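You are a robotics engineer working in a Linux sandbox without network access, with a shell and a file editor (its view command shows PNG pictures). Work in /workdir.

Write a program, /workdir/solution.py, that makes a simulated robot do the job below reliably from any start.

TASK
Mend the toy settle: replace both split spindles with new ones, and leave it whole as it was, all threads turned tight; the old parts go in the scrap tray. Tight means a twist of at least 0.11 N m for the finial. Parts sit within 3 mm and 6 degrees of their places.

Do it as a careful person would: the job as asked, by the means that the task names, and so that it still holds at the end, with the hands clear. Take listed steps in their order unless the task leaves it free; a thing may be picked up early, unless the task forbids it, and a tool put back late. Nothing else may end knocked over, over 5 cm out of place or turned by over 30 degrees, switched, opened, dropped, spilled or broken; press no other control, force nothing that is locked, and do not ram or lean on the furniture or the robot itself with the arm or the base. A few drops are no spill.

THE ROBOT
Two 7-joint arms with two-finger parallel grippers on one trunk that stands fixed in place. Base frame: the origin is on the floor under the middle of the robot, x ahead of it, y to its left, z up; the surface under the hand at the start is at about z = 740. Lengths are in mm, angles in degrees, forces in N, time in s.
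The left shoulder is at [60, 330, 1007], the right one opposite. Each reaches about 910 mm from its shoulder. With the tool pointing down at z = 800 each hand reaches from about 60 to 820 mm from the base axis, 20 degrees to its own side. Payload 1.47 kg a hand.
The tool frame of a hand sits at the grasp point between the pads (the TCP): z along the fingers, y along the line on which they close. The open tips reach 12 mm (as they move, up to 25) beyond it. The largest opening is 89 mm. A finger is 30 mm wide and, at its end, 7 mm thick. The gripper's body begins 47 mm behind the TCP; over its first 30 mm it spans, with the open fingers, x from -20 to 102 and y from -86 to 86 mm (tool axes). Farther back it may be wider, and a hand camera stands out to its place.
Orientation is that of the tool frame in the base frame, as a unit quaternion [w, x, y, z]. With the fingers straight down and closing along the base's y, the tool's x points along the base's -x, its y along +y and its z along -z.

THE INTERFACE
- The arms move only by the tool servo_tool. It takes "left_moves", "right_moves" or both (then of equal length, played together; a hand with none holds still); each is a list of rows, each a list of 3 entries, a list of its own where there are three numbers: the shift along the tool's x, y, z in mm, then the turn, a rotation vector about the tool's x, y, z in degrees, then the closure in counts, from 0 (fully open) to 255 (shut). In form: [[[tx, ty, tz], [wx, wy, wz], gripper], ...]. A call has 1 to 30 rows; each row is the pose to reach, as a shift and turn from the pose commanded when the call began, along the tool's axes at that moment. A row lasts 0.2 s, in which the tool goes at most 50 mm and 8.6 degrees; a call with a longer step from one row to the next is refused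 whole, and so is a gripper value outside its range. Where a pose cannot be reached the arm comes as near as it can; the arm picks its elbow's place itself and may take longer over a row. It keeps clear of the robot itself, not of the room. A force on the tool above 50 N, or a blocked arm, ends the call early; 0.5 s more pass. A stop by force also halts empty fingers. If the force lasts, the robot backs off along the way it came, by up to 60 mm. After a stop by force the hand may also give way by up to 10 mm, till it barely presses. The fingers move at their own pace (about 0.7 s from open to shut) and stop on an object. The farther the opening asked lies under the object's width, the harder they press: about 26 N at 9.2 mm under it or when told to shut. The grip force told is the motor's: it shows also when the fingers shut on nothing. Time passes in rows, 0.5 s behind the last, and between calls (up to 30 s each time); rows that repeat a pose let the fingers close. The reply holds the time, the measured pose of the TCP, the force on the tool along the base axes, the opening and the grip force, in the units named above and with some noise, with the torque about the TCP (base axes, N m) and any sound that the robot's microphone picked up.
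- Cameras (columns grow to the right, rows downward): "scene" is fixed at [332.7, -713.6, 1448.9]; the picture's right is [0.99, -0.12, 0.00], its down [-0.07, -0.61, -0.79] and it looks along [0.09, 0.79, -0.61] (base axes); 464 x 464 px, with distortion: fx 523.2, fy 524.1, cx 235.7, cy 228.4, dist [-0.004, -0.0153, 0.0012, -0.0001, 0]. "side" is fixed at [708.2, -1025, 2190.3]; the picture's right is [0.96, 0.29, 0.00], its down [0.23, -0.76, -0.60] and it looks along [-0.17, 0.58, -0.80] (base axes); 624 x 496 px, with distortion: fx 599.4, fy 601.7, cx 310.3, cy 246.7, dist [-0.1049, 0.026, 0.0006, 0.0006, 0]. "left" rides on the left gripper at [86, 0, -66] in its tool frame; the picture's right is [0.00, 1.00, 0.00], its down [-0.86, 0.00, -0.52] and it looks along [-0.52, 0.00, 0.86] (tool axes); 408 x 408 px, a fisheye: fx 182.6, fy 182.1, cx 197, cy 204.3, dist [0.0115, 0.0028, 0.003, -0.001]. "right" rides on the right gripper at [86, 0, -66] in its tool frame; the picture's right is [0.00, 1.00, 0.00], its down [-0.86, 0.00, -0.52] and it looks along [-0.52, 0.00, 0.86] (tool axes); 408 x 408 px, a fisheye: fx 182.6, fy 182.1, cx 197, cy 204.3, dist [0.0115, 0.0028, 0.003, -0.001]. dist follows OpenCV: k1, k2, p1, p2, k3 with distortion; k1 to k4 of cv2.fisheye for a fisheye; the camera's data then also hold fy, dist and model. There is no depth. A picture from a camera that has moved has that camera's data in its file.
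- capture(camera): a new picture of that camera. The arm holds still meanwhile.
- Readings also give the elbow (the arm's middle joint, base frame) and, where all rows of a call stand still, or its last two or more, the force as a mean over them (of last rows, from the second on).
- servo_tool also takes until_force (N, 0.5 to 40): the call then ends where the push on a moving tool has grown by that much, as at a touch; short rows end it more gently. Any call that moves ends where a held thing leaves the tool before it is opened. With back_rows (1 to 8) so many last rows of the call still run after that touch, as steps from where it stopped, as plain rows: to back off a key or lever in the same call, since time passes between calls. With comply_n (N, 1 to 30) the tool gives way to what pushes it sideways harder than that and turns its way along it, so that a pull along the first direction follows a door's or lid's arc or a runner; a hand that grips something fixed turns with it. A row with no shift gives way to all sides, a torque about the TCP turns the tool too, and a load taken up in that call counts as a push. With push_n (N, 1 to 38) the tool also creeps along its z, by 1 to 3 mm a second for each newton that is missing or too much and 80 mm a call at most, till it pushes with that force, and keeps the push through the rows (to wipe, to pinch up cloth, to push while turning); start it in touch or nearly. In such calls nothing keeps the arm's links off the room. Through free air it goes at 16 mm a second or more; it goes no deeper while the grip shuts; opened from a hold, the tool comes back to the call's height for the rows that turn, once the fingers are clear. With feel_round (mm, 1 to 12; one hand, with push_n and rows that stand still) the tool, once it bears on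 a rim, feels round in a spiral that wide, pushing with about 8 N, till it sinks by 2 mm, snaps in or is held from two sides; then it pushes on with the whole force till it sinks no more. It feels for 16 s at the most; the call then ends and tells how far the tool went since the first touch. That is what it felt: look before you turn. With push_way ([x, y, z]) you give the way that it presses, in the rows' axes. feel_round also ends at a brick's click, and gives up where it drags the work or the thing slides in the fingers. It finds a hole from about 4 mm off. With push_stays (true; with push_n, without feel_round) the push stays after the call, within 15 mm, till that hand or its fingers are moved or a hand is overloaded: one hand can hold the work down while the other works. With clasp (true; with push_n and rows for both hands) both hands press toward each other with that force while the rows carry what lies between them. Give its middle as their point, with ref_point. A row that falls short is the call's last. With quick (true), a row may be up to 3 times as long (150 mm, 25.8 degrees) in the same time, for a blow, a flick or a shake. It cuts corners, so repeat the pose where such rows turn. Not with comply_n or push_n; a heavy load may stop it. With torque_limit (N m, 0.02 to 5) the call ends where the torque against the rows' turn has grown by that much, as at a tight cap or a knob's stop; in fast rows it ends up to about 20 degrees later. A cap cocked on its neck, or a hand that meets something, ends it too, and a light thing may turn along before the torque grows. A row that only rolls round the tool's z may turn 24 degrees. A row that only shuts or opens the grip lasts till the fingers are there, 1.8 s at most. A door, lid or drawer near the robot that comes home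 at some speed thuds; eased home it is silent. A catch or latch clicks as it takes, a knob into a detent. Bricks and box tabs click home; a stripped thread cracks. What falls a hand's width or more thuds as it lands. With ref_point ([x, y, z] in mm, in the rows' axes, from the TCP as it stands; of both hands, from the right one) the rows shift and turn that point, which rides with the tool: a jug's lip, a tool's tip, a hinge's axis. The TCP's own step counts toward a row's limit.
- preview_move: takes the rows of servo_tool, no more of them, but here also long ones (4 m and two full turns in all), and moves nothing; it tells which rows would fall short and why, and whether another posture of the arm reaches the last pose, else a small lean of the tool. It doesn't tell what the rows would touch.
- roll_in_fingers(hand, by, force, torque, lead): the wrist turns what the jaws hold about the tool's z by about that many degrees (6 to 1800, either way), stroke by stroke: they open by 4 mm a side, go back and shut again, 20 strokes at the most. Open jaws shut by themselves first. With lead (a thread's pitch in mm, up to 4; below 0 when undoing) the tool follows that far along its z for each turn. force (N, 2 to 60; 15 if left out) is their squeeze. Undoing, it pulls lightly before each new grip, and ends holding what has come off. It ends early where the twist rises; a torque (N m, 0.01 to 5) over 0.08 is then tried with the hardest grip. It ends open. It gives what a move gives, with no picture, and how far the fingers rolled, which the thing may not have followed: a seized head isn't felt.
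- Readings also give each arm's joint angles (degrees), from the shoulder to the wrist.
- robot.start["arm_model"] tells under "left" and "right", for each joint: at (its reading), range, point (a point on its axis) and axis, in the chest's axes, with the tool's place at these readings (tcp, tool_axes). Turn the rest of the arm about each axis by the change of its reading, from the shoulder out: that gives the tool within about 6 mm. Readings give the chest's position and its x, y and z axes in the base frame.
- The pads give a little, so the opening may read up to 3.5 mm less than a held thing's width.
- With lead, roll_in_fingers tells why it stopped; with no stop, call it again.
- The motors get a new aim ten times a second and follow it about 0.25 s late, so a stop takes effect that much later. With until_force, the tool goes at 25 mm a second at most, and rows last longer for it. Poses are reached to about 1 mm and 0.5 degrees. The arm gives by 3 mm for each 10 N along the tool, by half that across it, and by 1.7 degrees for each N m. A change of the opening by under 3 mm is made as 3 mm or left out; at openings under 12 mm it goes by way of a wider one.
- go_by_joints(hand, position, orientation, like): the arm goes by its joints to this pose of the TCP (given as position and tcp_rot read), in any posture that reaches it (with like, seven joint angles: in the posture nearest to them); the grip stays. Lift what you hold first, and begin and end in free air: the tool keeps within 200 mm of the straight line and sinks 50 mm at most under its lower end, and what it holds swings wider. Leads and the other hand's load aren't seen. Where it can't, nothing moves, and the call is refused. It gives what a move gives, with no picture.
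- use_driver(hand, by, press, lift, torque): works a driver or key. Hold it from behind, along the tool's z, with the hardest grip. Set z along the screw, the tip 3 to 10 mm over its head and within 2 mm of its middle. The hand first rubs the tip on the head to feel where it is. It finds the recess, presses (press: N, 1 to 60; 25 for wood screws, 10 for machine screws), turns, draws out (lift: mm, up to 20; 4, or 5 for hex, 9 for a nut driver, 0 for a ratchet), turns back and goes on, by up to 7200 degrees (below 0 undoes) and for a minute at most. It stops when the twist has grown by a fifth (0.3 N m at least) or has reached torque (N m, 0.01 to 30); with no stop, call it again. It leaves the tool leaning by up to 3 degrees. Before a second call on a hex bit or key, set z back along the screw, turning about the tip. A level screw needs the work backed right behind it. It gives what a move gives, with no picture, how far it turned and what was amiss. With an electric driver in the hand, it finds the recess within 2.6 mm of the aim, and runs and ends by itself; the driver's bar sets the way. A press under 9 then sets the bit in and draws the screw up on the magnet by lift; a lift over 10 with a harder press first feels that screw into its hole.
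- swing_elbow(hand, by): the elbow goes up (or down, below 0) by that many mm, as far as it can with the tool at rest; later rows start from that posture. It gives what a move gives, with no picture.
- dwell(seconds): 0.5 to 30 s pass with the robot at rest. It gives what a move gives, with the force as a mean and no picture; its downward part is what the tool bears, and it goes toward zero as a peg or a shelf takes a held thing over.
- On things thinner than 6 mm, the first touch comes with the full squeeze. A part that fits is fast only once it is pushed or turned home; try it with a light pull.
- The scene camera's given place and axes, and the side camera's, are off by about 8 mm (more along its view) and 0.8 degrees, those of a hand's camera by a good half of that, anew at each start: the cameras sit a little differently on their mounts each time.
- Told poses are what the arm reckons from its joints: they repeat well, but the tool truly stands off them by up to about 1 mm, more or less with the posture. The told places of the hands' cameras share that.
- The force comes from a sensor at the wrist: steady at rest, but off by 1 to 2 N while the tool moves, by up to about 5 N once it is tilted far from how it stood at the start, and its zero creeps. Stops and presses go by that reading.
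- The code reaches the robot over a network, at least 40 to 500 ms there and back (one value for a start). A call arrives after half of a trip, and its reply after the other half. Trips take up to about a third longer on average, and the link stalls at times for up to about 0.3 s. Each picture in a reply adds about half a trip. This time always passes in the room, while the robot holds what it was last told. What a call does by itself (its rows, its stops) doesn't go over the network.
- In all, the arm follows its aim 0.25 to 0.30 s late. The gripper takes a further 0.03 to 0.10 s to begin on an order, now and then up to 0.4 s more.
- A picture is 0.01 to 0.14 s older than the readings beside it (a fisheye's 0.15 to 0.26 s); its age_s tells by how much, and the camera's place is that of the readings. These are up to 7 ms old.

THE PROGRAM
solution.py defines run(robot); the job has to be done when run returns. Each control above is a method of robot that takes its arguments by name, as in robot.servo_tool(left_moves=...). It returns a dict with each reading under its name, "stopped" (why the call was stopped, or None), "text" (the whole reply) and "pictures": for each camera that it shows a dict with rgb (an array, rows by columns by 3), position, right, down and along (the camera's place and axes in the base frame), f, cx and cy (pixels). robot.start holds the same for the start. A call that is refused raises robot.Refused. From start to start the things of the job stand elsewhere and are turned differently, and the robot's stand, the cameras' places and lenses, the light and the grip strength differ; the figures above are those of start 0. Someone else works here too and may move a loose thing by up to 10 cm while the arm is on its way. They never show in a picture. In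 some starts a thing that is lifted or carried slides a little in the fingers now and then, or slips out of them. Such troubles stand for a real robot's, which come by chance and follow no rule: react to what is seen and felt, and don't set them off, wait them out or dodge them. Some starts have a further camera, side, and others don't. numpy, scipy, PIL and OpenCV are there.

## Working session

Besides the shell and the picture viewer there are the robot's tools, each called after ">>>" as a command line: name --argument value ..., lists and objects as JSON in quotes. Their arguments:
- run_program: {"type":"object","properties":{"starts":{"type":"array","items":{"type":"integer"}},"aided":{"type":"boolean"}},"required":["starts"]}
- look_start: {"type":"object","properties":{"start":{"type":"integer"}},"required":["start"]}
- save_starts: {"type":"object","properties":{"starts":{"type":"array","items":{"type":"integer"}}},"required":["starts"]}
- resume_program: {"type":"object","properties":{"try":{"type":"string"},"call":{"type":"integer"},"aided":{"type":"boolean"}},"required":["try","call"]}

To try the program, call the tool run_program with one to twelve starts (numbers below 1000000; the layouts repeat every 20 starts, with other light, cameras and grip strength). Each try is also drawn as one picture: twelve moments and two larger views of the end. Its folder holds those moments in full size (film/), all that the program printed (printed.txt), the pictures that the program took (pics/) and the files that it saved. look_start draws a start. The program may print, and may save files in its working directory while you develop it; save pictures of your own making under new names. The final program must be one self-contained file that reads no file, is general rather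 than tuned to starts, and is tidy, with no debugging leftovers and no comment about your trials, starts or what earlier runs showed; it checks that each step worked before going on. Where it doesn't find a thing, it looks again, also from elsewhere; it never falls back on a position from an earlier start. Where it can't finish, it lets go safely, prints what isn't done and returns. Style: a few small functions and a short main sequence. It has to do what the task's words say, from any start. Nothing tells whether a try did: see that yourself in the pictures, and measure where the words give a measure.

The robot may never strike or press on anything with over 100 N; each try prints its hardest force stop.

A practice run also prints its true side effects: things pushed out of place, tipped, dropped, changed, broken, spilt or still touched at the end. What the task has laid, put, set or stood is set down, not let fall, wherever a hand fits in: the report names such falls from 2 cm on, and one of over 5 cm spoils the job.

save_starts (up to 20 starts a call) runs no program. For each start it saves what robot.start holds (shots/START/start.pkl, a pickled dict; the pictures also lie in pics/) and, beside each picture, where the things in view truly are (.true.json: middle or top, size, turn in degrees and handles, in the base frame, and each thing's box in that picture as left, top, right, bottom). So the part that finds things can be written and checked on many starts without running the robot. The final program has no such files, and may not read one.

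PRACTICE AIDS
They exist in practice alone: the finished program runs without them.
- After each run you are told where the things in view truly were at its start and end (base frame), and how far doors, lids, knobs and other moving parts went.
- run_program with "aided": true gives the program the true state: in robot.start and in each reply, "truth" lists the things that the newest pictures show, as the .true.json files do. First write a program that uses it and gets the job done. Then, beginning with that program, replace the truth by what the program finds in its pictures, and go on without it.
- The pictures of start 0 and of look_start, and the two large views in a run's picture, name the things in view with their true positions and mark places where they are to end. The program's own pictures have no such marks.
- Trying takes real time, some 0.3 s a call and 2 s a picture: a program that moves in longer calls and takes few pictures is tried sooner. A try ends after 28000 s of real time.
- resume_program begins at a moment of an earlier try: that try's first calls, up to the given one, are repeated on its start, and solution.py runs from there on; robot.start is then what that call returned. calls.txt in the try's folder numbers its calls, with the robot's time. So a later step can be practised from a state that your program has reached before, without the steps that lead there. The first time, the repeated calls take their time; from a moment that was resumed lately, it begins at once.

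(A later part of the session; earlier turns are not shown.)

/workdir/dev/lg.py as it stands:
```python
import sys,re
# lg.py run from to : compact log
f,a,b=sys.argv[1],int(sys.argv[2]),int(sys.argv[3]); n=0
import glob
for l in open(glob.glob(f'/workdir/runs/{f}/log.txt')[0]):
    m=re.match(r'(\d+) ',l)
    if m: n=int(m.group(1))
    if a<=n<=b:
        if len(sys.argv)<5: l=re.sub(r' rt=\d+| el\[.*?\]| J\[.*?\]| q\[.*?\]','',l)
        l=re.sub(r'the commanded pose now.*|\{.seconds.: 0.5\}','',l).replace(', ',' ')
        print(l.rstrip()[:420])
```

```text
truly, at the end (base frame, mm): toy settle seat middle [462.0, 39.0, 841.0], turned -90.0 degrees; cream spindle middle [497.0, 111.0, 867.0], turned -90.0 degrees; cream spindle middle [499.0, -33.0, 867.0], turned -90.0 degrees; cream spindle middle [498.0, 39.0, 867.0], turned -90.0 degrees; cream spindle middle [498.0, 3.0, 867.0], turned -90.0 degrees; cream spindle middle [541.0, 14.0, 748.0], turned 172.0 degrees; crest rail middle [319.0, -62.0, 760.0], turned -90.0 degrees; finial middle [431.0, 131.0, 844.0], turned 108.0 degrees; finial middle [431.0, -53.0, 844.0], turned 126.0 degrees; split spindle middle [557.0, -235.0, 753.0], turned -96.0 degrees; split spindle middle [551.0, -268.0, 753.0], turned 84.0 degrees; scrap top [558.0, -253.0, 745.0], turned -97.0 degrees; stubby wax brush middle [365.0, -300.0, 783.0], turned -90.0 degrees; brown wax pot middle [405.0, -360.0, 766.0], turned -90.0 degrees; spindle block middle [540.0, 270.0, 753.0], turned -90.0 degrees; white wax pot middle [405.0, -440.0, 766.0], turned -90.0 degrees
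{'scrap_spindle': (np.int64(0), 164.20488640131614), 'put_on_rail': (0, 262.46406894204813)}
   (trouble t=346.8 call 198: the split spindle slipped out of the right hand (injected) in scrap_spindle.pull_spindle.go)
the split spindle slipped out of the right hand (injected)
   seen split spindle [   2. -179.    7.] yaw -89 slope -0 up -0.00 ('split spindle', array([-0.3, -0.4,  0.6]))
   grip right False [ 5.  0. 22.] lean [ 0. 12. -0.] yaw 90 call 242
   seen split spindle [-149.  118.    7.] yaw 1 slope -0 up -0.00 ('split spindle', array([-0. ,  1.1, -0.4]))
   grip right True [ 0. -0. 18.] lean [ 0. -0.  0.] yaw 90 call 299
   (trouble t=749.5 call 419: the new spindle slipped out of the left hand in ease.servo.check_load)
the new spindle slipped out of the left hand
   seen new spindle [ 79. -27.   7.] yaw -8 slope 0 up 0.00 ('cream spindle', array([-0.1,  0.5,  0.6]))
   (trouble t=809.0 call 463: no hand can get at the new spindle in retrieve.pick_up.best_grip)
no hand can get at the new spindle
   seen new spindle [ 79. -27.   7.] yaw -8 slope 0 up 0.00 ('cream spindle', array([0. , 0.4, 0.6]))
   (trouble t=864.7 call 503: no hand can get at the new spindle in retrieve.pick_up.best_grip)
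no hand can get at the new spindle
   seen new spindle [ 79. -26.   7.] yaw -8 slope 0 up 0.00 ('cream spindle', array([0.1, 0.4, 0.6]))
   (trouble t=920.7 call 543: no hand can get at the new spindle in retrieve.pick_up.best_grip)
no hand can get at the new spindle
   seen new spindle [ 79. -26.   7.] yaw -8 slope 0 up 0.00 ('cream spindle', array([-0. , -0. ,  0.6]))
   (trouble t=978.6 call 583: no hand can get at the new spindle in retrieve.pick_up.best_grip)
no hand can get at the new spindle
   seen new spindle [ 79. -27.   7.] yaw -8 slope 0 up 0.00 ('cream spindle', array([0.2, 0.1, 0.6]))
   (trouble t=1035.4 call 623: no hand can get at the new spindle in retrieve.pick_up.best_grip)
no hand can get at the new spindle
Stopped: no hand can get at the new spindle. Not done: fitting the new spindles, putting the rail and the finials back, tightening the finials.
t 1041.8 calls 625 real 1120

start 8: the program ran to its end; ended at 623 s after 376 calls; force stops 0; side effects: none; picture: runs/026_start8/film.png
truly, at the start (base frame, mm): toy settle seat middle [510.0, 40.0, 841.0], turned -90.0 degrees; cream spindle middle [546.0, 112.0, 867.0], turned -90.0 degrees; cream spindle middle [590.0, 295.0, 805.0], turned -90.0 degrees; cream spindle middle [546.0, 40.0, 867.0], turned -90.0 degrees; cream spindle middle [546.0, 4.0, 867.0], turned -90.0 degrees; cream spindle middle [590.0, 245.0, 805.0], turned -90.0 degrees; crest rail middle [546.0, 40.0, 928.0], turned -90.0 degrees; finial middle [546.0, 148.0, 950.0], turned -90.0 degrees; finial middle [546.0, -68.0, 950.0], turned -90.0 degrees; split spindle middle [546.0, 76.0, 867.0], turned -90.0 degrees; split spindle middle [546.0, -32.0, 867.0], turned -90.0 degrees; scrap top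 [674.0, -229.0, 745.0], turned -103.0 degrees; stubby wax brush middle [415.0, -300.0, 783.0], turned -90.0 degrees
truly, at the end (base frame, mm): toy settle seat middle [511.0, 39.0, 841.0], turned -90.0 degrees; cream spindle middle [546.0, 112.0, 867.0], turned -89.0 degrees; cream spindle middle [590.0, 295.0, 805.0], turned -90.0 degrees; cream spindle middle [547.0, 40.0, 867.0], turned -89.0 degrees; cream spindle middle [547.0, 4.0, 867.0], turned -89.0 degrees; cream spindle middle [590.0, 245.0, 805.0], turned -90.0 degrees; crest rail middle [431.0, 10.0, 760.0], turned -88.0 degrees; finial middle [479.0, 131.0, 844.0], turned 102.0 degrees; finial middle [479.0, -52.0, 844.0], turned 125.0 degrees; split spindle middle [547.0, 76.0, 867.0], turned -89.0 degrees; split spindle middle [548.0, -32.0, 867.0], turned -90.0 degrees; scrap top [674.0, -229.0, 745.0], turned -103.0 degrees; stubby wax brush middle [415.0, -300.0, 783.0], turned -90.0 degrees; brown wax pot middle [455.0, -360.0, 766.0], turned -90.0 degrees; spindle block middle [590.0, 270.0, 753.0], turned -90.0 degrees; white wax pot middle [455.0, -440.0, 766.0], turned -90.0 degrees
{'scrap_spindle': (np.int64(1), 129.7098665088481), 'take_off_rail': (0, 179.82433199395945)}
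   (trouble t=296.0 call 171: the rail slipped out of the left hand (injected) in step.take_off_rail.go)
the rail slipped out of the left hand (injected)
   seen rail [-79. -30.  20.] yaw 2 slope 0 up 1.00 ('crest rail', array([-0.3, -0.2, -0. ]))
   (trouble t=352.1 call 214: no hand can get at the rail in retrieve.pick_up.best_grip)
no hand can get at the rail
   seen rail [-79. -30.  20.] yaw 2 slope 0 up 1.00 ('crest rail', array([-0.3, -0.1, -0. ]))
   (trouble t=416.9 call 254: no hand can get at the rail in retrieve.pick_up.best_grip)
no hand can get at the rail
   seen rail [-79. -30.  20.] yaw 2 slope 0 up 1.00 ('crest rail', array([-0.2,  0.1, -0. ]))
   (trouble t=482.4 call 294: no hand can get at the rail in retrieve.pick_up.best_grip)
no hand can get at the rail
   seen rail [-79. -30.  20.] yaw 2 slope 0 up 1.00 ('crest rail', array([-0.2, -0.1, -0. ]))
   (trouble t=544.5 call 334: no hand can get at the rail in retrieve.pick_up.best_grip)
no hand can get at the rail
   seen rail [-80. -30.  20.] yaw 2 slope 0 up 1.00 ('crest rail', array([-0.2, -0.1, -0. ]))
   (trouble t=608.1 call 374: no hand can get at the rail in retrieve.pick_up.best_grip)
no hand can get at the rail
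Stopped: no hand can get at the rail. Not done: taking the settle apart, putting the split spindles in the tray, fitting the new spindles, putting the rail and the finials back, tightening the finials.
t 623.2 calls 376 real 745

start 9: the program ran to its end; ended at 769 s after 439 calls; force stops 0; side effects: none; picture: runs/026_start9/film.png
truly, at the start (base frame, mm): toy settle seat middle [410.0, 40.0, 841.0], turned -90.0 degrees; cream spindle middle [446.0, 112.0, 867.0], turned -90.0 degrees; cream spindle middle [490.0, 295.0, 805.0], turned -90.0 degrees; cream spindle middle [446.0, 40.0, 867.0], turned -90.0 degrees; cream spindle middle [446.0, 4.0, 867.0], turned -90.0 degrees; cream spindle middle [490.0, 245.0, 805.0], turned -90.0 degrees; crest rail middle [446.0, 40.0, 928.0], turned -90.0 degrees; finial middle [446.0, 148.0, 950.0], turned -90.0 degrees; finial middle [446.0, -68.0, 950.0], turned -90.0 degrees; split spindle middle [446.0, 76.0, 867.0], turned -90.0 degrees; split spindle middle [446.0, -32.0, 867.0], turned -90.0 degrees; scrap top [515.0, -221.0, 745.0], turned -94.0 degrees; stubby wax brush middle [315.0, -300.0, 783.0], turned -90.0 degrees; spindle block middle [490.0, 270.0, 753.0], turned -90.0 degrees
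truly, at the end (base frame, mm): toy settle seat middle [410.0, 38.0, 841.0], turned -90.0 degrees; cream spindle middle [446.0, 110.0, 867.0], turned -90.0 degrees; cream spindle middle [490.0, 295.0, 805.0], turned -90.0 degrees; cream spindle middle [446.0, 39.0, 867.0], turned -90.0 degrees; cream spindle middle [446.0, 3.0, 867.0], turned -90.0 degrees; cream spindle middle [490.0, 245.0, 805.0], turned -90.0 degrees; crest rail middle [264.0, -59.0, 760.0], turned -90.0 degrees; finial middle [377.0, 129.0, 844.0], turned 111.0 degrees; finial middle [377.0, -54.0, 844.0], turned 130.0 degrees; split spindle middle [446.0, 74.0, 867.0], turned -90.0 degrees; split spindle middle [258.0, 158.0, 747.0], turned -180.0 degrees; scrap top [515.0, -221.0, 745.0], turned -94.0 degrees; spindle block middle [490.0, 270.0, 753.0], turned -90.0 degrees; wooden clothes peg middle [575.0, 358.0, 748.0], turned -88.0 degrees; wooden clothes peg middle [575.0, 405.0, 748.0], turned -93.0 degrees; folded teal t-shirt middle [361.0, 485.0, 771.0], turned -89.0 degrees
{'scrap_spindle': (np.int64(0), 198.26495397042854), 'take_off_rail': (0, 251.22548527753045)}
   (trouble t=291.5 call 171: the rail slipped out of the left hand (injected) in step.take_off_rail.go)
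the rail slipped out of the left hand (injected)
   seen rail [-135.  -50.   20.] yaw -1 slope -0 up 1.00 ('crest rail', array([1.2, 0.6, 0. ]))
   grip right True [ 0. 30. 18.] lean [ 0.  0. -0.] yaw -90 call 215
   (trouble t=425.1 call 251: the split spindle slipped out of the right hand (injected) in hover.travel.go)
the split spindle slipped out of the right hand (injected)
   seen split spindle [ -16. -191.    7.] yaw -89 slope -0 up -0.00 ('split spindle', array([-0.5,  0.8,  0.6]))
   grip right False [ 5.  0. 22.] lean [ 0. 12. -0.] yaw 90 call 294
   seen split spindle [-147.  120.    7.] yaw -0 slope -0 up -0.00 ('split spindle', array([0.5, 0.1, 0.6]))
   grip right True [ 0. -0. 18.] lean [-0.  0.  0.] yaw 90 call 351
   (trouble t=637.5 call 359: the fingers did not close on the split spindle in retrieve.pick_up.grip)
the fingers did not close on the split spindle
   seen split spindle [-104.   86.    7.] yaw 31 slope 0 up 0.00 ('split spindle', array([ 0.6, -0.1, -0.4]))
   grip right False [-0.  4. 22.] lean [-40.   0.   0.] yaw 90 call 402
   (trouble t=756.0 call 423: the right hand did not reach [ 258.  163. 1060.] in stand_by.travel.go)
the right hand did not reach [ 258.  163. 1060.]
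   (trouble t=759.4 call 427: the right hand did not reach [ 258.  160. 1055.] in attempt.draw_back.go)
the right hand did not reach [ 258.  160. 1055.]
   (trouble t=762.5 call 431: the right hand did not reach [ 256.  154. 1055.] in attempt.draw_back.go)
the right hand did not reach [ 256.  154. 1055.]
   (trouble t=766.2 call 435: the right hand did not reach [ 256.  151. 1055.] in attempt.draw_back.go)
the right hand did not reach [ 256.  151. 1055.]
Stopped: the right hand did not reach [ 256.  151. 1055.]. Not done: putting the split spindles in the tray, fitting the new spindles, putting the rail and the finials back, tightening the finials.
   (trouble t=769.5 call 439: the right hand did not reach [ 254.  148. 1055.] in let_go.draw_back.go)
The hands may not be clear: the right hand did not reach [ 254.  148. 1055.].
t 769.5 calls 439 real 866

start 11: the program ran to its end; ended at 1766 s after 791 calls; force stops 0; side effects: none; picture: runs/026_start11/film.png
truly, at the start (base frame, mm): toy settle seat middle [410.0, 140.0, 841.0], turned -90.0 degrees; cream spindle middle [446.0, 212.0, 867.0], turned -90.0 degrees; cream spindle middle [502.0, 401.0, 805.0], turned -96.0 degrees; cream spindle middle [446.0, 140.0, 867.0], turned -90.0 degrees; cream spindle middle [446.0, 104.0, 867.0], turned -90.0 degrees; cream spindle middle [497.0, 351.0, 805.0], turned -96.0 degrees; crest rail middle [446.0, 140.0, 928.0], turned -90.0 degrees; finial middle [446.0, 248.0, 950.0], turned -90.0 degrees; finial middle [446.0, 32.0, 950.0], turned -90.0 degrees; split spindle middle [446.0, 176.0, 867.0], turned -90.0 degrees; split spindle middle [446.0, 68.0, 867.0], turned -90.0 degrees; scrap top [565.0, -113.0, 745.0], turned -89.0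 degrees
truly, at the end (base frame, mm): toy settle seat middle [411.0, 139.0, 841.0], turned -90.0 degrees; cream spindle middle [447.0, 210.0, 867.0], turned -90.0 degrees; cream spindle middle [502.0, 401.0, 805.0], turned -96.0 degrees; cream spindle middle [447.0, 139.0, 867.0], turned -90.0 degrees; cream spindle middle [447.0, 103.0, 867.0], turned -90.0 degrees; cream spindle middle [497.0, 351.0, 805.0], turned -96.0 degrees; crest rail middle [262.0, 259.0, 752.0], turned 91.0 degrees; finial middle [396.0, 229.0, 844.0], turned 93.0 degrees; finial middle [413.0, 52.0, 841.0], turned 109.0 degrees; split spindle middle [447.0, 175.0, 867.0], turned -90.0 degrees; split spindle middle [447.0, 67.0, 867.0], turned -90.0 degrees; scrap top [565.0, -113.0, 745.0], turned -89.0 degrees; stubby wax brush middle [315.0, -200.0, 783.0], turned -90.0 degrees; brown wax pot middle [355.0, -260.0, 766.0], turned -90.0 degrees; spindle block middle [500.0, 376.0, 753.0], turned -96.0 degrees; white wax pot middle [355.0, -340.0, 766.0], turned -90.0 degrees
hing outside); the commanded pose is now the measured one
   seen rail [-149.  154.   12.] yaw -2 slope 0 up -0.00 ('crest rail', array([-1. , -1.6,  0. ]))
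   grip right False [ 0. 36. 22.] lean [20. -0.  0.] yaw -90 call 278
   seen rail [-150.  121.   12.] yaw -0 slope 0 up -0.00 ('crest rail', array([-0.9, -1.2,  0. ]))
   grip right False [ 0. 36. 22.] lean [20. -0.  0.] yaw -90 call 334
   seen rail [-151.  120.   12.] yaw 0 slope -0 up 0.00 ('crest rail', array([-0.3, -1.2, -0. ]))
   grip right False [ 0. 36. 22.] lean [20. -0.  0.] yaw -90 call 390
   (trouble t=902.7 call 403: the rail cannot be taken squarely in take_apart.attempt.retrieve)
the rail cannot be taken squarely
   seen rail [-148.  120.   12.] yaw 0 slope 0 up -0.00 ('crest rail', array([-0.6, -1.5,  0. ]))
   grip right False [ 0. 36. 22.] lean [20. -0.  0.] yaw -90 call 446
   seen rail [-149.  121.   12.] yaw -0 slope 0 up 0.00 ('crest rail', array([-0.9, -1.6, -0. ]))
   grip right False [ 0. 36. 22.] lean [20. -0.  0.] yaw -90 call 501
   seen rail [-150.  121.   12.] yaw -0 slope 0 up 0.00 ('crest rail', array([-1.1, -1.5, -0. ]))
   grip right False [ 0. 36. 22.] lean [20. -0.  0.] yaw -90 call 556
   (trouble t=1268.4 call 569: the rail cannot be taken squarely in take_apart.attempt.retrieve)
the rail cannot be taken squarely
   seen rail [-150.  120.   12.] yaw -0 slope 0 up 0.00 ('crest rail', array([-0.1, -2.1, -0. ]))
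   grip right False [-0. 36. 22.] lean [20. -0.  0.] yaw -90 call 612
   (trouble t=1379.7 call 620: the fingers did not close on the rail in retrieve.pick_up.grip)
the fingers did not close on the rail
   seen rail [-122.  198.   12.] yaw 0 slope 0 up 0.00 ('crest rail', array([-1.7, -1. , -0. ]))
   grip right False [ 0. 36. 22.] lean [20. -0.  0.] yaw -90 call 663
   seen rail [-150.  120.   12.] yaw -0 slope 0 up 0.00 ('crest rail', array([-0.5, -1.3, -0. ]))
   grip right False [-0. 36. 22.] lean [20. -0.  0.] yaw -90 call 718
   seen rail [-148.  120.   12.] yaw 0 slope 0 up 0.00 ('crest rail', array([-0.4, -2. , -0. ]))
   grip right False [ 0. 36. 22.] lean [20. -0.  0.] yaw -90 call 774
   (trouble t=1755.0 call 787: the rail cannot be taken squarely in take_apart.attempt.retrieve)
the rail cannot be taken squarely
Stopped: the rail cannot be taken squarely. Not done: taking the settle apart, putting the split spindles in the tray, fitting the new spindles, putting the rail and the finials back, tightening the finials.
t 1765.3 calls 791 real 1799

start 13: the program ran to its end; ended at 963 s after 551 calls; force stops 0; side effects: none; picture: runs/026_start13/film.png
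truly, at the start (base frame, mm): toy settle seat middle [410.0, 140.0, 841.0], turned -90.0 degrees; cream spindle middle [446.0, 212.0, 867.0], turned -90.0 degrees; cream spindle middle [530.0, 383.0, 805.0], turned -85.0 degrees; cream spindle middle [446.0, 140.0, 867.0], turned -90.0 degrees; cream spindle middle [446.0, 104.0, 867.0], turned -90.0 degrees; cream spindle middle [535.0, 334.0, 805.0], turned -85.0 degrees; crest rail middle [446.0, 140.0, 928.0], turned -90.0 degrees; finial middle [446.0, 248.0, 950.0], turned -90.0 degrees; finial middle [446.0, 32.0, 950.0], turned -90.0 degrees; split spindle middle [446.0, 176.0, 867.0], turned -90.0 degrees; split spindle middle [446.0, 68.0, 867.0], turned -90.0 degrees; scrap top [563.0, -140.0, 745.0], turned -101.0 degrees; stubby wax brush middle [315.0, -200.0, 783.0], turned -90.0 degrees; brown wax pot middle [355.0, -260.0, 766.0], turned -90.0 degrees; scrap tray middle [563.0, -140.0, 755.0], turned -101.0 degrees; wax pot lid middle [270.0, -260.0, 746.0], turned -90.0 degrees
truly, at the end (base frame, mm): toy settle seat middle [413.0, 139.0, 841.0], turned -90.0 degrees; cream spindle middle [448.0, 211.0, 867.0], turned -90.0 degrees; cream spindle middle [530.0, 383.0, 805.0], turned -85.0 degrees; cream spindle middle [448.0, 139.0, 867.0], turned -90.0 degrees; cream spindle middle [449.0, 103.0, 867.0], turned -89.0 degrees; cream spindle middle [535.0, 334.0, 805.0], turned -85.0 degrees; crest rail middle [344.0, 124.0, 752.0], turned -90.0 degrees; finial middle [382.0, 230.0, 844.0], turned 102.0 degrees; finial middle [383.0, 47.0, 844.0], turned 124.0 degrees; split spindle middle [448.0, 175.0, 867.0], turned -90.0 degrees; split spindle middle [449.0, 67.0, 867.0], turned -89.0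 degrees; scrap top [563.0, -140.0, 745.0], turned -101.0 degrees; stubby wax brush middle [315.0, -200.0, 783.0], turned -90.0 degrees; brown wax pot middle [355.0, -260.0, 766.0], turned -90.0 degrees; white wax pot middle [355.0, -340.0, 766.0], turned -90.0 degrees; spindle block middle [532.0, 359.0, 753.0], turned -85.0 degrees
{'scrap_spindle': (np.int64(1), 280.73169244673494), 'take_off_rail': (0, 126.65949545808027)}
   (trouble t=298.7 call 171: the rail slipped out of the left hand (injected) in step.take_off_rail.go)
the rail slipped out of the left hand (injected)
   (trouble t=416.1 call 249: the rail is not to be found in attempt.retrieve.search)
the rail is not to be found
   (trouble t=547.2 call 324: the rail is not to be found in attempt.retrieve.search)
the rail is not to be found
   (trouble t=682.0 call 399: the rail is not to be found in attempt.retrieve.search)
the rail is not to be found
   (trouble t=815.5 call 474: the rail is not to be found in attempt.retrieve.search)
the rail is not to be found
   (trouble t=939.4 call 549: the rail is not to be found in attempt.retrieve.search)
the rail is not to be found
Stopped: the rail is not to be found. Not done: taking the settle apart, putting the split spindles in the tray, fitting the new spindles, putting the rail and the finials back, tightening the finials.
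t 962.6 calls 551 real 1139

start 17: the program ran to its end; ended at 489 s after 254 calls; force stops 0; side effects: none; picture: runs/026_start17/film.png
truly, at the start (base frame, mm): toy settle seat middle [460.0, 140.0, 841.0], turned -90.0 degrees; cream spindle middle [496.0, 212.0, 867.0], turned -90.0 degrees; cream spindle middle [540.0, 395.0, 805.0], turned -90.0 degrees; cream spindle middle [496.0, 140.0, 867.0], turned -90.0 degrees; cream spindle middle [496.0, 104.0, 867.0], turned -90.0 degrees; cream spindle middle [540.0, 345.0, 805.0], turned -90.0 degrees; crest rail middle [496.0, 140.0, 928.0], turned -90.0 degrees; finial middle [496.0, 248.0, 950.0], turned -90.0 degrees; finial middle [496.0, 32.0, 950.0], turned -90.0 degrees; split spindle middle [496.0, 176.0, 867.0], turned -90.0 degrees; split spindle middle [496.0, 68.0, 867.0], turned -90.0 degrees; scrap top [606.0, -134.0, 745.0], turned -55.0 degrees; stubby wax brush middle [365.0, -200.0, 783.0], turned -90.0 degrees; brown wax pot middle [405.0, -260.0, 766.0], turned -90.0 degrees; wax pot lid middle [320.0, -260.0, 746.0], turned -90.0 degrees; white wax pot middle [405.0, -340.0, 766.0], turned -90.0 degrees
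truly, at the end (base frame, mm): toy settle seat middle [461.0, 141.0, 841.0], turned -90.0 degrees; cream spindle middle [496.0, 213.0, 867.0], turned -90.0 degrees; cream spindle middle [540.0, 395.0, 805.0], turned -90.0 degrees; cream spindle middle [497.0, 141.0, 867.0], turned -90.0 degrees; cream spindle middle [497.0, 105.0, 867.0], turned -90.0 degrees; cream spindle middle [540.0, 345.0, 805.0], turned -90.0 degrees; crest rail middle [314.0, 260.0, 760.0], turned -90.0 degrees; finial middle [428.0, 232.0, 844.0], turned 102.0 degrees; finial middle [429.0, 48.0, 844.0], turned 119.0 degrees; split spindle middle [497.0, 177.0, 867.0], turned -90.0 degrees; split spindle middle [497.0, 69.0, 867.0], turned -90.0 degrees; scrap top [606.0, -134.0, 745.0], turned -55.0 degrees; spindle block middle [540.0, 370.0, 753.0], turned -90.0 degrees; wooden clothes peg middle [625.0, 458.0, 748.0], turned -88.0 degrees; wooden clothes peg middle [625.0, 505.0, 748.0], turned -93.0 degrees; folded teal t-shirt middle [411.0, 585.0, 771.0], turned -89.0 degrees
{'scrap_spindle': (np.int64(0), 313.6915949369135), 'take_off_rail': (0, 185.94532069390735)}
   (trouble t=341.6 call 171: the rail slipped out of the left hand (injected) in step.take_off_rail.go)
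the rail slipped out of the left hand (injected)
   seen rail [-100.  -34.   20.] yaw -0 slope 0 up 1.00 ('crest rail', array([ 0.9, -0.9, -0. ]))
   grip right False [-5. 30. 25.] lean [  0. -12.   0.] yaw -90 call 215
   (trouble t=467.6 call 234: the right hand did not reach [ 305.  292. 1060.] in stand_by.travel.go)
the right hand did not reach [ 305.  292. 1060.]
   (trouble t=471.8 call 238: the right hand did not reach [ 305.  291. 1055.] in attempt.draw_back.go)
the right hand did not reach [ 305.  291. 1055.]
   (trouble t=475.9 call 242: the right hand did not reach [ 305.  291. 1055.] in attempt.draw_back.go)
the right hand did not reach [ 305.  291. 1055.]
   (trouble t=480.0 call 246: the right hand did not reach [ 305.  291. 1055.] in attempt.draw_back.go)
the right hand did not reach [ 305.  291. 1055.]
   (trouble t=484.2 call 250: the right hand did not reach [ 305.  291. 1055.] in attempt.draw_back.go)
the right hand did not reach [ 305.  291. 1055.]
Stopped: the right hand did not reach [ 305.  291. 1055.]. Not done: taking the settle apart, putting the split spindles in the tray, fitting the new spindles, putting the rail and the finials back, tightening the finials.
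   (trouble t=488.4 call 254: the right hand did not reach [ 305.  291. 1055.] in let_go.draw_back.go)
The hands may not be clear: the right hand did not reach [ 305.  291. 1055.].
t 488.4 calls 254 real 527
```

```bash
cd /workdir; F='s/ F\[/ F[/; s/\{.position.*\} t=/ t=/; s/ T\[[^]]*\]//'; python3 dev/lg.py 026_start9 351 360 | sed -E "$F" | cut -c1-220; echo; python3 dev/lg.py 026_start9 403 423 1| sed -E "$F; s/ rt=[0-9]+| q\[[^]]*\]//g" | grep -v "^      T" | cut -c1-330 | tail -12; echo;  python3 dev/lg.py 026_start17 224 233 1| sed -E "$F; s/ rt=[0-9]+| q\[[^]]*\]//g" | grep -v "^      T" | cut -c1-330
```

```text
351 servo  t=602.5 r [409.8 -361.1 1059.9] F[-0.1 0.0 0.6] w60.5/0.2
      fit seen_in SEAT [409.4 38.6 740.0] [-0.0 -0.0 -0.1] 0.72
      fit seen_in SEAT [409.4 38.6 740.0] [0.0 0.0 -0.1] 0.72
      fit seen_in SEAT [409.3 23.8 740.0] [0.0 0.0 -0.1] 0.46
      fit seen_in SEAT [409.2 -6.1 740.0] [-0.0 0.0 -0.1] 0.42
      fit sightings ? [262.4 104.4 747.4] [-90.0 0.1 -0.1] 0.62
      fit sightings ? [262.5 104.5 747.7] [-90.7 -0.1 0.1] 0.63
      fit sightings ? [513.4 221.5 747.4] [-90.0 -0.1 0.1] 0.22
      fit sightings ? [513.6 215.2 755.1] [-84.1 -1.7 1.7] 0.30
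      fit sightings ? [506.0 351.4 747.4] [-72.1 64.7 -64.7] 0.22
      fit sightings ? [504.0 351.1 749.1] [-76.5 67.4 -61.8] 0.24
      fit sightings ? [608.8 344.4 747.4] [-90.0 -0.3 0.3] 0.22
      fit sightings ? [609.3 344.4 747.3] [-87.5 -2.3 2.3] 0.21
352 servo  t=616.6 r [409.8 -361.0 1059.8] F[-0.2 -0.2 0.5] w26.4/0.0
353 go_by  t=620.7 r [262.2 159.5 1054.9] F[-0.2 -0.2 0.6] w26.4/0.1
354 servo  t=621.7 r [262.4 158.6 1000.0] F[-0.2 -0.3 1.1] w26.4/0.0
355 servo {'until_force': 5} t=630.7 r [262.7 158.9 790.1] F[-0.3 0.0 0.5] w26.4/0.0
      T split  [306 125 748] -149 90
356 servo {'until_force': 3.0} t=634.3 r [262.6 159.1 777.7] F[-0.4 -0.1 0.8] w26.4/0.0 stopped in row 15 (right hand): the force on the tool changed by as much as was asked;
      T split  [306 125 747] -149 90
357 servo  t=635.1 r [262.4 158.9 779.8] F[-0.3 -0.2 0.5] w26.4/0.1
358 servo  t=636.5 r [262.4 159.0 779.8] F[-0.2 -0.2 0.6] w0.0/22.8
359 servo  t=637.5 r [262.4 159.0 779.8] F[-0.2 -0.2 0.6] w13.9/0.0
!!! TROUBLE the fingers did not close on the split spindle in retrieve.pick_up.grip
360 servo  t=640.8 r [262.6 158.8 1055.0] F[-0.2 -0.1 0.3] w13.9/0.1

413 servo  t=740.0 r [258.8 157.3 998.6] F[-0.4 -0.3 0.1] w14.3/27.9 el[128.1 -63.2 1120.0] J[77.1 57.7 -7.7 26.5 -11.3 131.9 155.9] right hand out of reach approached as far as the arm can: row 8 (row 8: the arm is stretched; short by 5.0 mm and 2.0 degrees)
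414 servo  t=743.7 r [258.2 163.1 803.8] F[-0.4 -0.5 0.4] w14.3/28.2 el[129.9 -61.9 1115.2] J[76.4 58.7 -5.6 56.6 -7.3 102.9 162.2]
415 servo {'until_force': 3.0} t=748.3 r [258.2 162.8 770.4] F[-0.4 -0.5 0.7] w14.3/28.1 el[132.0 -56.9 1101.9] J[76.3 61.4 -5.6 57.3 -7.0 99.6 162.7] stopped in row 20 (right hand): the force on the tool changed by as much as was asked;
416 servo  t=749.3 r [258.2 162.7 770.4] F[-0.4 -0.3 0.2] w26.4/0.1 el[132.0 -56.9 1101.9] J[76.3 61.4 -5.6 57.3 -7.0 99.6 162.7]
417 servo  t=750.0 l [465.5 298.9 1060.2] F[0.1 -0.6 0.6] w60.5/0.1 el[41.9 334.1 1304.2] J[6.8 -13.8 -2.1 115.9 -0.6 78.2 -145.4]
418 servo  t=750.8 l [465.5 298.9 1060.2] F[0.2 -0.6 0.7] w60.5/0.0 el[41.9 334.1 1304.2] J[6.8 -13.8 -2.1 115.9 -0.6 78.2 -145.4]
419 servo  t=751.8 r [258.2 162.8 770.4] F[-0.4 -0.4 0.3] w60.5/0.0 el[132.0 -56.9 1101.9] J[76.3 61.4 -5.6 57.3 -7.0 99.6 162.7]
420 servo  t=753.5 r [259.0 162.7 960.8] F[-0.4 -0.2 0.6] w60.5/0.1 el[133.0 -61.2 1111.9] J[76.2 59.3 -7.7 29.9 -8.1 128.4 156.7] right hand out of reach approached as far as the arm can: row 5 (row 5: the arm is stretched; short by 17.0 mm and 0.0 degrees)
421 servo  t=754.3 r [259.2 161.7 963.8] F[-0.4 -0.2 0.3] w60.5/0.0 el[133.7 -60.2 1107.9] J[76.1 60.1 -7.9 28.0 -8.1 129.6 156.4] right hand out of reach approached as far as the arm can: row 1 (row 1: the arm is stretched; short by 29.0 mm and 0.0 degrees)
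422 servo  t=755.1 r [258.6 160.8 967.2] F[-0.3 -0.4 0.2] w60.5/0.0 el[136.0 -56.9 1098.0] J[76.0 62.1 -8.5 23.8 -7.8 131.9 155.8] right hand out of reach approached as far as the arm can: row 1 (row 1: the arm is stretched; short by 28.0 mm and 0.0 degrees)
423 servo  t=756.0 r [258.2 159.8 971.5] F[-0.4 -0.3 0.2] w60.5/0.0 el[134.0 -58.9 1105.3] J[77.0 60.8 -11.7 25.8 -5.6 131.3 155.1] right hand out of reach approached as far as the arm can: row 1 (row 1: the arm is stretched; short by 28.0 mm and 0.0 degrees)
!!! TROUBLE the right hand did not reach [ 258.  163. 1060.] in stand_by.travel.go

224 servo  t=449.6 r [305.9 135.5 805.2] F[0.0 -0.3 -1.2] w24.1/28.0 el[124.9 -189.2 1260.9] J[65.0 21.3 0.0 119.7 -19.1 35.4 -9.1]
225 servo  t=452.9 r [304.8 291.3 808.1] F[-0.1 -0.2 -0.8] w24.1/28.1 el[140.0 -96.0 1173.1] J[70.8 46.0 1.3 77.8 -15.4 53.2 -9.2]
226 servo {'until_force': 3.0} t=456.5 r [304.9 291.7 785.7] F[-0.3 -0.6 0.5] w24.1/28.0 el[142.1 -91.0 1163.1] J[70.8 48.1 1.2 77.9 -15.9 51.1 -8.6] stopped in row 14 (right hand): the force on the tool changed by as much as was asked;
227 servo  t=458.4 r [305.0 291.7 785.7] F[-0.3 0.0 0.0] w56.4/0.1 el[142.1 -91.0 1164.0] J[70.7 48.1 1.2 78.0 -15.9 51.0 -8.6]
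228 servo  t=459.4 l [516.1 399.8 1060.6] F[-0.6 0.1 0.5] w59.8/0.1 el[93.9 333.9 1303.0] J[-14.2 -3.6 5.3 105.5 0.3 78.0 -159.0]
229 servo  t=460.4 l [516.1 399.8 1060.6] F[-0.6 0.1 0.4] w59.8/0.0 el[93.9 333.9 1303.0] J[-14.2 -3.6 5.3 105.5 0.3 78.0 -159.0]
230 servo  t=462.0 r [304.9 291.7 785.7] F[-0.4 -0.1 0.0] w60.5/0.0 el[142.1 -91.0 1164.0] J[70.7 48.1 1.2 78.0 -15.9 51.0 -8.6]
231 servo  t=464.4 r [304.8 290.7 1028.8] F[-0.5 -0.2 0.0] w60.5/0.0 el[133.1 -112.9 1196.9] J[70.7 40.2 3.6 51.3 -13.8 85.0 -15.8] right hand out of reach approached as far as the arm can: row 7 (row 7: the arm would meet the other arm; short by 32.0 mm and 0.0 degrees)
232 servo  t=465.6 r [305.0 290.9 1028.2] F[-0.4 -0.1 0.0] w60.5/0.0 el[133.0 -112.0 1197.0] J[70.7 40.3 3.6 51.3 -13.8 85.0 -15.7] right hand out of reach approached as far as the arm can: row 1 (row 1: the arm would meet the other arm; short by 31.0 mm and 0.0 degrees)
233 servo  t=466.6 r [305.0 290.9 1028.2] F[-0.4 -0.1 0.0] w60.5/0.0 el[133.0 -112.0 1197.0] J[70.7 40.2 3.6 51.3 -13.8 85.0 -15.7] right hand out of reach approached as far as the arm can: row 1 (row 1: the arm would meet the other arm; short by 32.0 mm and 0.0 degrees)
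```

```bash
cd /workdir; F='s/ F\[/ F[/; s/\{.position.*\} t=/ t=/; s/ T\[[^]]*\]//'; python3 dev/lg.py 026_start1 377 384 | sed -E "$F" | cut -c1-180; echo; python3 dev/lg.py 026_start4 781 787 | sed -E "$F" | cut -c1-180; echo; python3 dev/lg.py 026_start11 614 620 | sed -E "$F" | cut -c1-240; grep -n -B3 -m2 "TROUBLE" runs/026_start11/log.txt | sed -E "$F; s/ rt=[0-9]+| q\[[^]]*\]//g"| cut -c1-300; grep -m3 -A1 "seen" runs/026_start11/printed.txt | cut -c1-200
```

```text
377 servo  t=641.1 r [412.0 -360.2 1059.2] F[0.8 0.4 0.4] w26.1/0.0
378 go_by  t=643.6 r [502.4 -99.1 1055.3] F[0.5 0.6 0.8] w26.1/0.0
      T scrap  [517 -249 755] -101 0
379 servo  t=644.6 r [502.9 -100.0 999.7] F[0.8 0.4 0.8] w26.1/0.0
380 servo {'until_force': 5} t=653.4 r [502.4 -100.4 793.6] F[0.5 0.5 0.2] w26.1/0.0
381 servo {'until_force': 3.0} t=659.2 r [502.4 -99.7 769.2] F[0.6 0.4 0.6] w26.1/0.1
382 servo  t=660.6 r [502.4 -99.8 769.3] F[0.8 0.4 0.8] w14.8/28.1
      T split  [496 -70 747] -168 90
383 servo {'until_force': 5} t=662.1 r [502.3 -100.7 788.5] F[0.4 0.4 -0.3] w0.0/22.5 stopped in row 5 (right hand): the held thing left the tool; the commanded pose is now the mea
      T split  [498 -72 748] -167 90
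!!! TROUBLE the split spindle slipped out of the right hand in ease.servo.check_load
384 servo  t=663.1 r [502.2 -100.7 788.7] F[0.6 0.6 -0.1] w14.0/0.0

781 go_by  t=1384.0 r [309.7 164.7 1054.5] F[0.4 0.0 -1.0] w26.3/0.1 head pan tilt: [5.1 53.1]
782 servo  t=1385.0 r [311.4 165.2 1000.8] F[0.4 0.1 -0.6] w26.3/0.2 head pan tilt: [5.1 53.1]
783 servo {'until_force': 5} t=1394.0 r [310.5 164.7 790.1] F[0.3 0.2 -1.2] w26.3/0.0 head pan tilt: [5.1 53.1]
      T split  [248 106 747] -154 90
784 servo {'until_force': 3.0} t=1399.8 r [310.9 165.4 765.7] F[0.5 0.1 -0.9] w26.3/0.1 head pan tilt: [5.1 53.1] | stopped in row 25 (right hand): the force on the tool changed by
785 servo  t=1400.6 r [310.8 165.3 767.8] F[0.5 -0.1 -0.9] w26.3/0.1 head pan tilt: [5.1 53.1]
786 servo  t=1402.0 r [310.8 165.4 767.8] F[0.4 0.0 -1.1] w0.0/17.0 head pan tilt: [5.1 53.1]
787 servo  t=1403.0 r [310.8 165.4 767.8] F[0.5 -0.1 -1.1] w14.1/0.0 head pan tilt: [5.1 53.1]
!!! TROUBLE the fingers did not close on the split spindle in retrieve.pick_up.grip

614 go_by  t=1360.4 r [264.7 294.6 1054.8] F[0.2 -0.5 -0.7] w56.4/0.0 hardest press of base trunk or arm s
615 servo  t=1362.6 r [260.9 297.3 1000.4] F[0.1 -0.4 -0.8] w56.4/0.0 hardest press of base trunk or arm so far: 54 N | stops so far: 1
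616 servo {'until_force': 5} t=1371.7 r [263.1 296.1 798.5] F[0.0 -0.6 -0.6] w56.4/0.0 hardest press of base trunk or arm so far: 54 N | stops so far: 1
      T crest  [294 335 752] 93 90
617 servo {'until_force': 3.0} t=1375.3 r [263.4 296.4 789.4] F[0.0 -0.6 -0.3] w56.4/0.1 hardest press of base trunk or arm so far: 54 N | stops so far: 1 | stopped in row 14 (right hand): the force on the tool changed by as much as was ask
618 servo  t=1376.5 r [263.2 296.1 791.3] F[0.0 -0.5 -0.8] w56.4/0.0 hardest press of base trunk or arm so far: 54 N | stops so far: 1
619 servo  t=1378.3 r [263.0 295.9 791.5] F[-0.2 -0.4 -0.8] w0.0/22.4 hardest press of base trunk or arm so far: 54 N | stops so far: 1
      T crest  [287 335 752] 89 90
620 servo  t=1379.7 r [262.9 296.1 791.7] F[-0.2 -0.4 -0.3] w14.0/0.0 hardest press of base trunk or arm so far: 54 N | stops so far: 1
      T crest  [290 336 752] 91 90
!!! TROUBLE the fingers did not close on the rail in retrieve.pick_up.grip
280-      T crest  [235, 134, 752] -61 90; finial [396, 229, 844] 93 0; finial [413, 52, 841] 109 79
281-### DROP at [333. 113. 897.]
282-170 servo  t=361.7 l [333.5, 113.1, 896.9] F[-0.6, 0.4, 0.1] w0.0/22.7 el[20.0, 342.1, 1302.1] J[28.8, -18.0, 9.5, 147.2, 3.7, 50.9, -54.9] 
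283:!!! TROUBLE the rail slipped out of the left hand (injected) in step.take_off_rail.go
--
377-      T crest  [291, 151, 913] 19 90
378-228 servo  t=502.2 r [262.7, 140.0, 929.1] F[2.8, 0.9, -2.9] w38.7/27.5 el[320.8, -463.0, 951.9] J[-36.8, 97.8, 73.4, 142.3, -56.5, 3.0, -142.4] the right forearm leant on something, up to 58 N | hardest press of base, trunk or arm so far: 54 N | stops so far: 1 | stopped in row 28 (right hand):
379-      T crest  [287, 167, 928] 19 6
380:!!! TROUBLE the right hand was stopped on its way: stopped in row 28 (right hand): the arm was blocked (forearm on something outside); the commanded pose is now the measured one in retrieve.pass_over.go
   seen rail [-177.   -6.   12.] yaw 29 slope -0 up -0.00 ('crest rail', array([-0.7, -0.2,  0. ]))
   grip right True [ 0. 30. 18.] lean [ 0. -0.  0.] yaw -90 call 214
--
   seen rail [-149.  154.   12.] yaw -2 slope 0 up -0.00 ('crest rail', array([-1. , -1.6,  0. ]))
   grip right False [ 0. 36. 22.] lean [20. -0.  0.] yaw -90 call 278
   seen rail [-150.  121.   12.] yaw -0 slope 0 up -0.00 ('crest rail', array([-0.9, -1.2,  0. ]))
   grip right False [ 0. 36. 22.] lean [20. -0.  0.] yaw -90 call 334
```

```bash
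cd /workdir; F='s/ F\[[^]]*\]//; s/\{.position.*\} t=/ t=/; s/ T\[[^]]*\]//; s/ rt=[0-9]+| q\[[^]]*\]//g'; python3 dev/lg.py 026_start11 222 228 1| sed -E "$F" | grep -v "^      T" | cut -c1-200; echo; python3 dev/lg.py 026_start2 223 243 1| sed -E "$F" | grep -v "^      T" | cut -c1-200; cat dev/ho.py | head -40
```

```text
222 servo {'until_force': 5} t=483.3 r [219.8 159.9 789.5] w38.7/27.6 el[114.9 -175.0 1254.9] J[69.5 23.4 2.5 118.0 -1.6 38.6 -45.8]
223 servo  t=484.9 r [219.5 160.1 789.9] w38.7/27.5 el[114.9 -175.0 1254.9] J[69.5 23.3 2.5 118.0 -1.6 38.6 -45.8]
224 servo  t=488.2 r [220.3 160.6 929.6] w38.7/27.5 el[97.3 -229.0 1284.9] J[67.8 11.0 4.4 109.7 -1.0 59.7 -46.2]
225 servo  t=490.4 r [262.2 140.5 930.0] w38.7/27.8 el[103.0 -236.0 1285.8] J[64.2 10.2 2.7 110.6 -0.6 59.5 -51.6]
226 servo  t=492.9 r [261.8 140.1 930.0] w38.7/27.9 el[107.9 -239.0 1285.8] J[56.4 10.1 10.8 111.0 -1.9 59.1 -131.0]
227 servo  t=494.6 r [261.7 139.8 930.6] w38.7/27.3 el[106.9 -241.1 1287.1] J[56.5 9.8 10.9 111.4 -2.1 58.6 -131.2]
228 servo  t=502.2 r [262.7 140.0 929.1] w38.7/27.5 el[320.8 -463.0 951.9] J[-36.8 97.8 73.4 142.3 -56.5 3.0 -142.4] the right forearm leant on something up to 58 N | hardest press of base trunk or ar
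!!! TROUBLE the right hand was stopped on its way: stopped in row 28 (right hand): the arm was blocked (forearm on something outside); the commanded pose is now the measured one in retrieve.pass_over.

223 servo  t=385.4 r [247.1 24.0 790.3] w38.8/24.2 el[100.9 -257.0 1293.1] J[58.0 6.1 4.0 143.4 -0.5 30.5 -28.7]
224 servo  t=388.3 r [246.5 23.6 930.4] w38.8/23.6 el[53.9 -330.9 1304.9] J[57.0 -10.9 4.9 134.9 1.3 55.9 -30.1]
225 servo  t=389.5 r [260.4 41.1 930.6] w38.8/23.7 el[66.1 -312.9 1304.0] J[56.5 -6.7 4.9 130.6 0.9 56.0 -30.3]
226 servo  t=391.3 r [260.6 41.0 930.3] w38.8/23.7 el[63.0 -311.2 1304.0] J[51.3 -6.8 10.2 130.7 1.2 55.8 40.8]
227 servo  t=392.5 r [260.9 41.0 930.1] w38.8/23.5 el[63.9 -310.2 1304.2] J[51.2 -6.5 10.2 130.3 1.0 56.3 41.4]
228 servo  t=399.1 r [260.1 41.1 929.4] w38.8/23.1 el[129.1 -268.0 1290.1] J[60.5 8.9 -33.9 151.1 98.5 91.8 -68.1]
229 servo  t=400.1 l [466.1 299.4 1059.4] w66.1/0.0 el[42.0 334.2 1303.9] J[7.0 -13.6 -2.5 116.0 -0.4 78.1 -145.3]
230 go_by  t=402.1 l [196.8 37.5 1055.1] w66.1/0.1 el[14.1 422.9 1286.0] J[64.0 -3
231 servo  t=402.9 l [197.4 37.7 1024.1] w66.1/0.1 el[14.1 422.9 1286.0] J[63.8 -30.5 0.8 135.7 0.6 74.8 -95.9]
232 servo {'until_force': 5} t=406.9 l [196.9 37.7 942.2] w66.1/0.1 el[19.0 408.8 1291.0] J[63.6 -27.6 1.1 147.1 0.8 60.5 -96.0]
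233 servo  t=407.6 l [197.1 37.7 943.5] w66.1/0.0 el[19.1 409.9 1290.9] J[63.6 -27.7 1.1 147.0 0.8 60.6 -96.0]
234 servo  t=409.0 l [197.1 37.7 943.5] w24.1/23.5 el[19.1 409.9 1290.9] J[63.6 -27.7 1.1 147.0 0.8 60.6 -95.9]
235 servo  t=410.0 r [260.1 41.1 929.7] w56.3/0.0 el[129.1 -268.0 1290.1] J[60.5 8.8 -33.9 151.2 98.5 91.7 -68.1]
236 servo  t=411.0 r [283.8 -24.1 929.9] w56.3/0.0 el[139.9 -281.1 1290.1] J[52.3 9.4 -39.7 151.1 86.0 97.8 -69.0]
237 servo  t=412.4 r [283.8 -24.8 1060.4] w56.3/0.1 el[44.0 -408.0 1293.9] J[54.3 -22.1 -38.6 152.3 78.8 81.7 -43.7]
238 go_by  t=414.7 r [410.5 -359.7 1059.8] w56.3/0.0 el[-15.9 -324.0 1294.8] J[-4.7 -24.
239 servo  t=415.5 r [410.8 -358.8 1060.2] w56.3/0.1 el[-14.9 -324.0 1295.0] J[-4.5 -24.7 0.0 125.5 -0.3 79.2 -4.8]
240 servo  t=416.9 l [237.9 37.1 943.7] w24.1/24.1 el[29.1 391.0 1297.0] J[61.2 -23.3 -2.4 143.7 -0.8 59.6 -100.7]
241 servo  t=418.6 l [237.6 36.9 943.4] w24.1/24.2 el[7.0 378.2 1296.0] J[48.7 -23.9 9.3 144.0 4.5 59.4 -35.0]
242 servo  t=421.0 l [264.5 -88.9 943.4] w24.1/24.3 el[85.1 279.9 1298.9] J[49.3 0.7 14.7 120.2 -0.2 59.0 -26.1]
243 servo  t=424.0 l [265.1 -88.2 795.9] w24.1/24.1 el[132.9 223.9 1274.8] J[49.6 15.6 14.2 129.3 -6.5 35.6 -21.6]
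exec(open('vt.py').read())
class R: start=load('../shots/0/start.pkl')
L,Rt=Hand(R,'left'),Hand(R,'right')
f=lambda q: None if q is None else q.round(0).astype(int).tolist()
for seat in ((410,40),(510,140),(410,140),(510,40)):
    p=vec(*seat,740)+(-150,0,190)
    print(seat,[f(Rt.posture(p,attitude(110,a))) for a in (0,30,60,90)])
    print('     ',[f(L.posture(p+(0,0,20),attitude(y))) for y in (20,200)])
```

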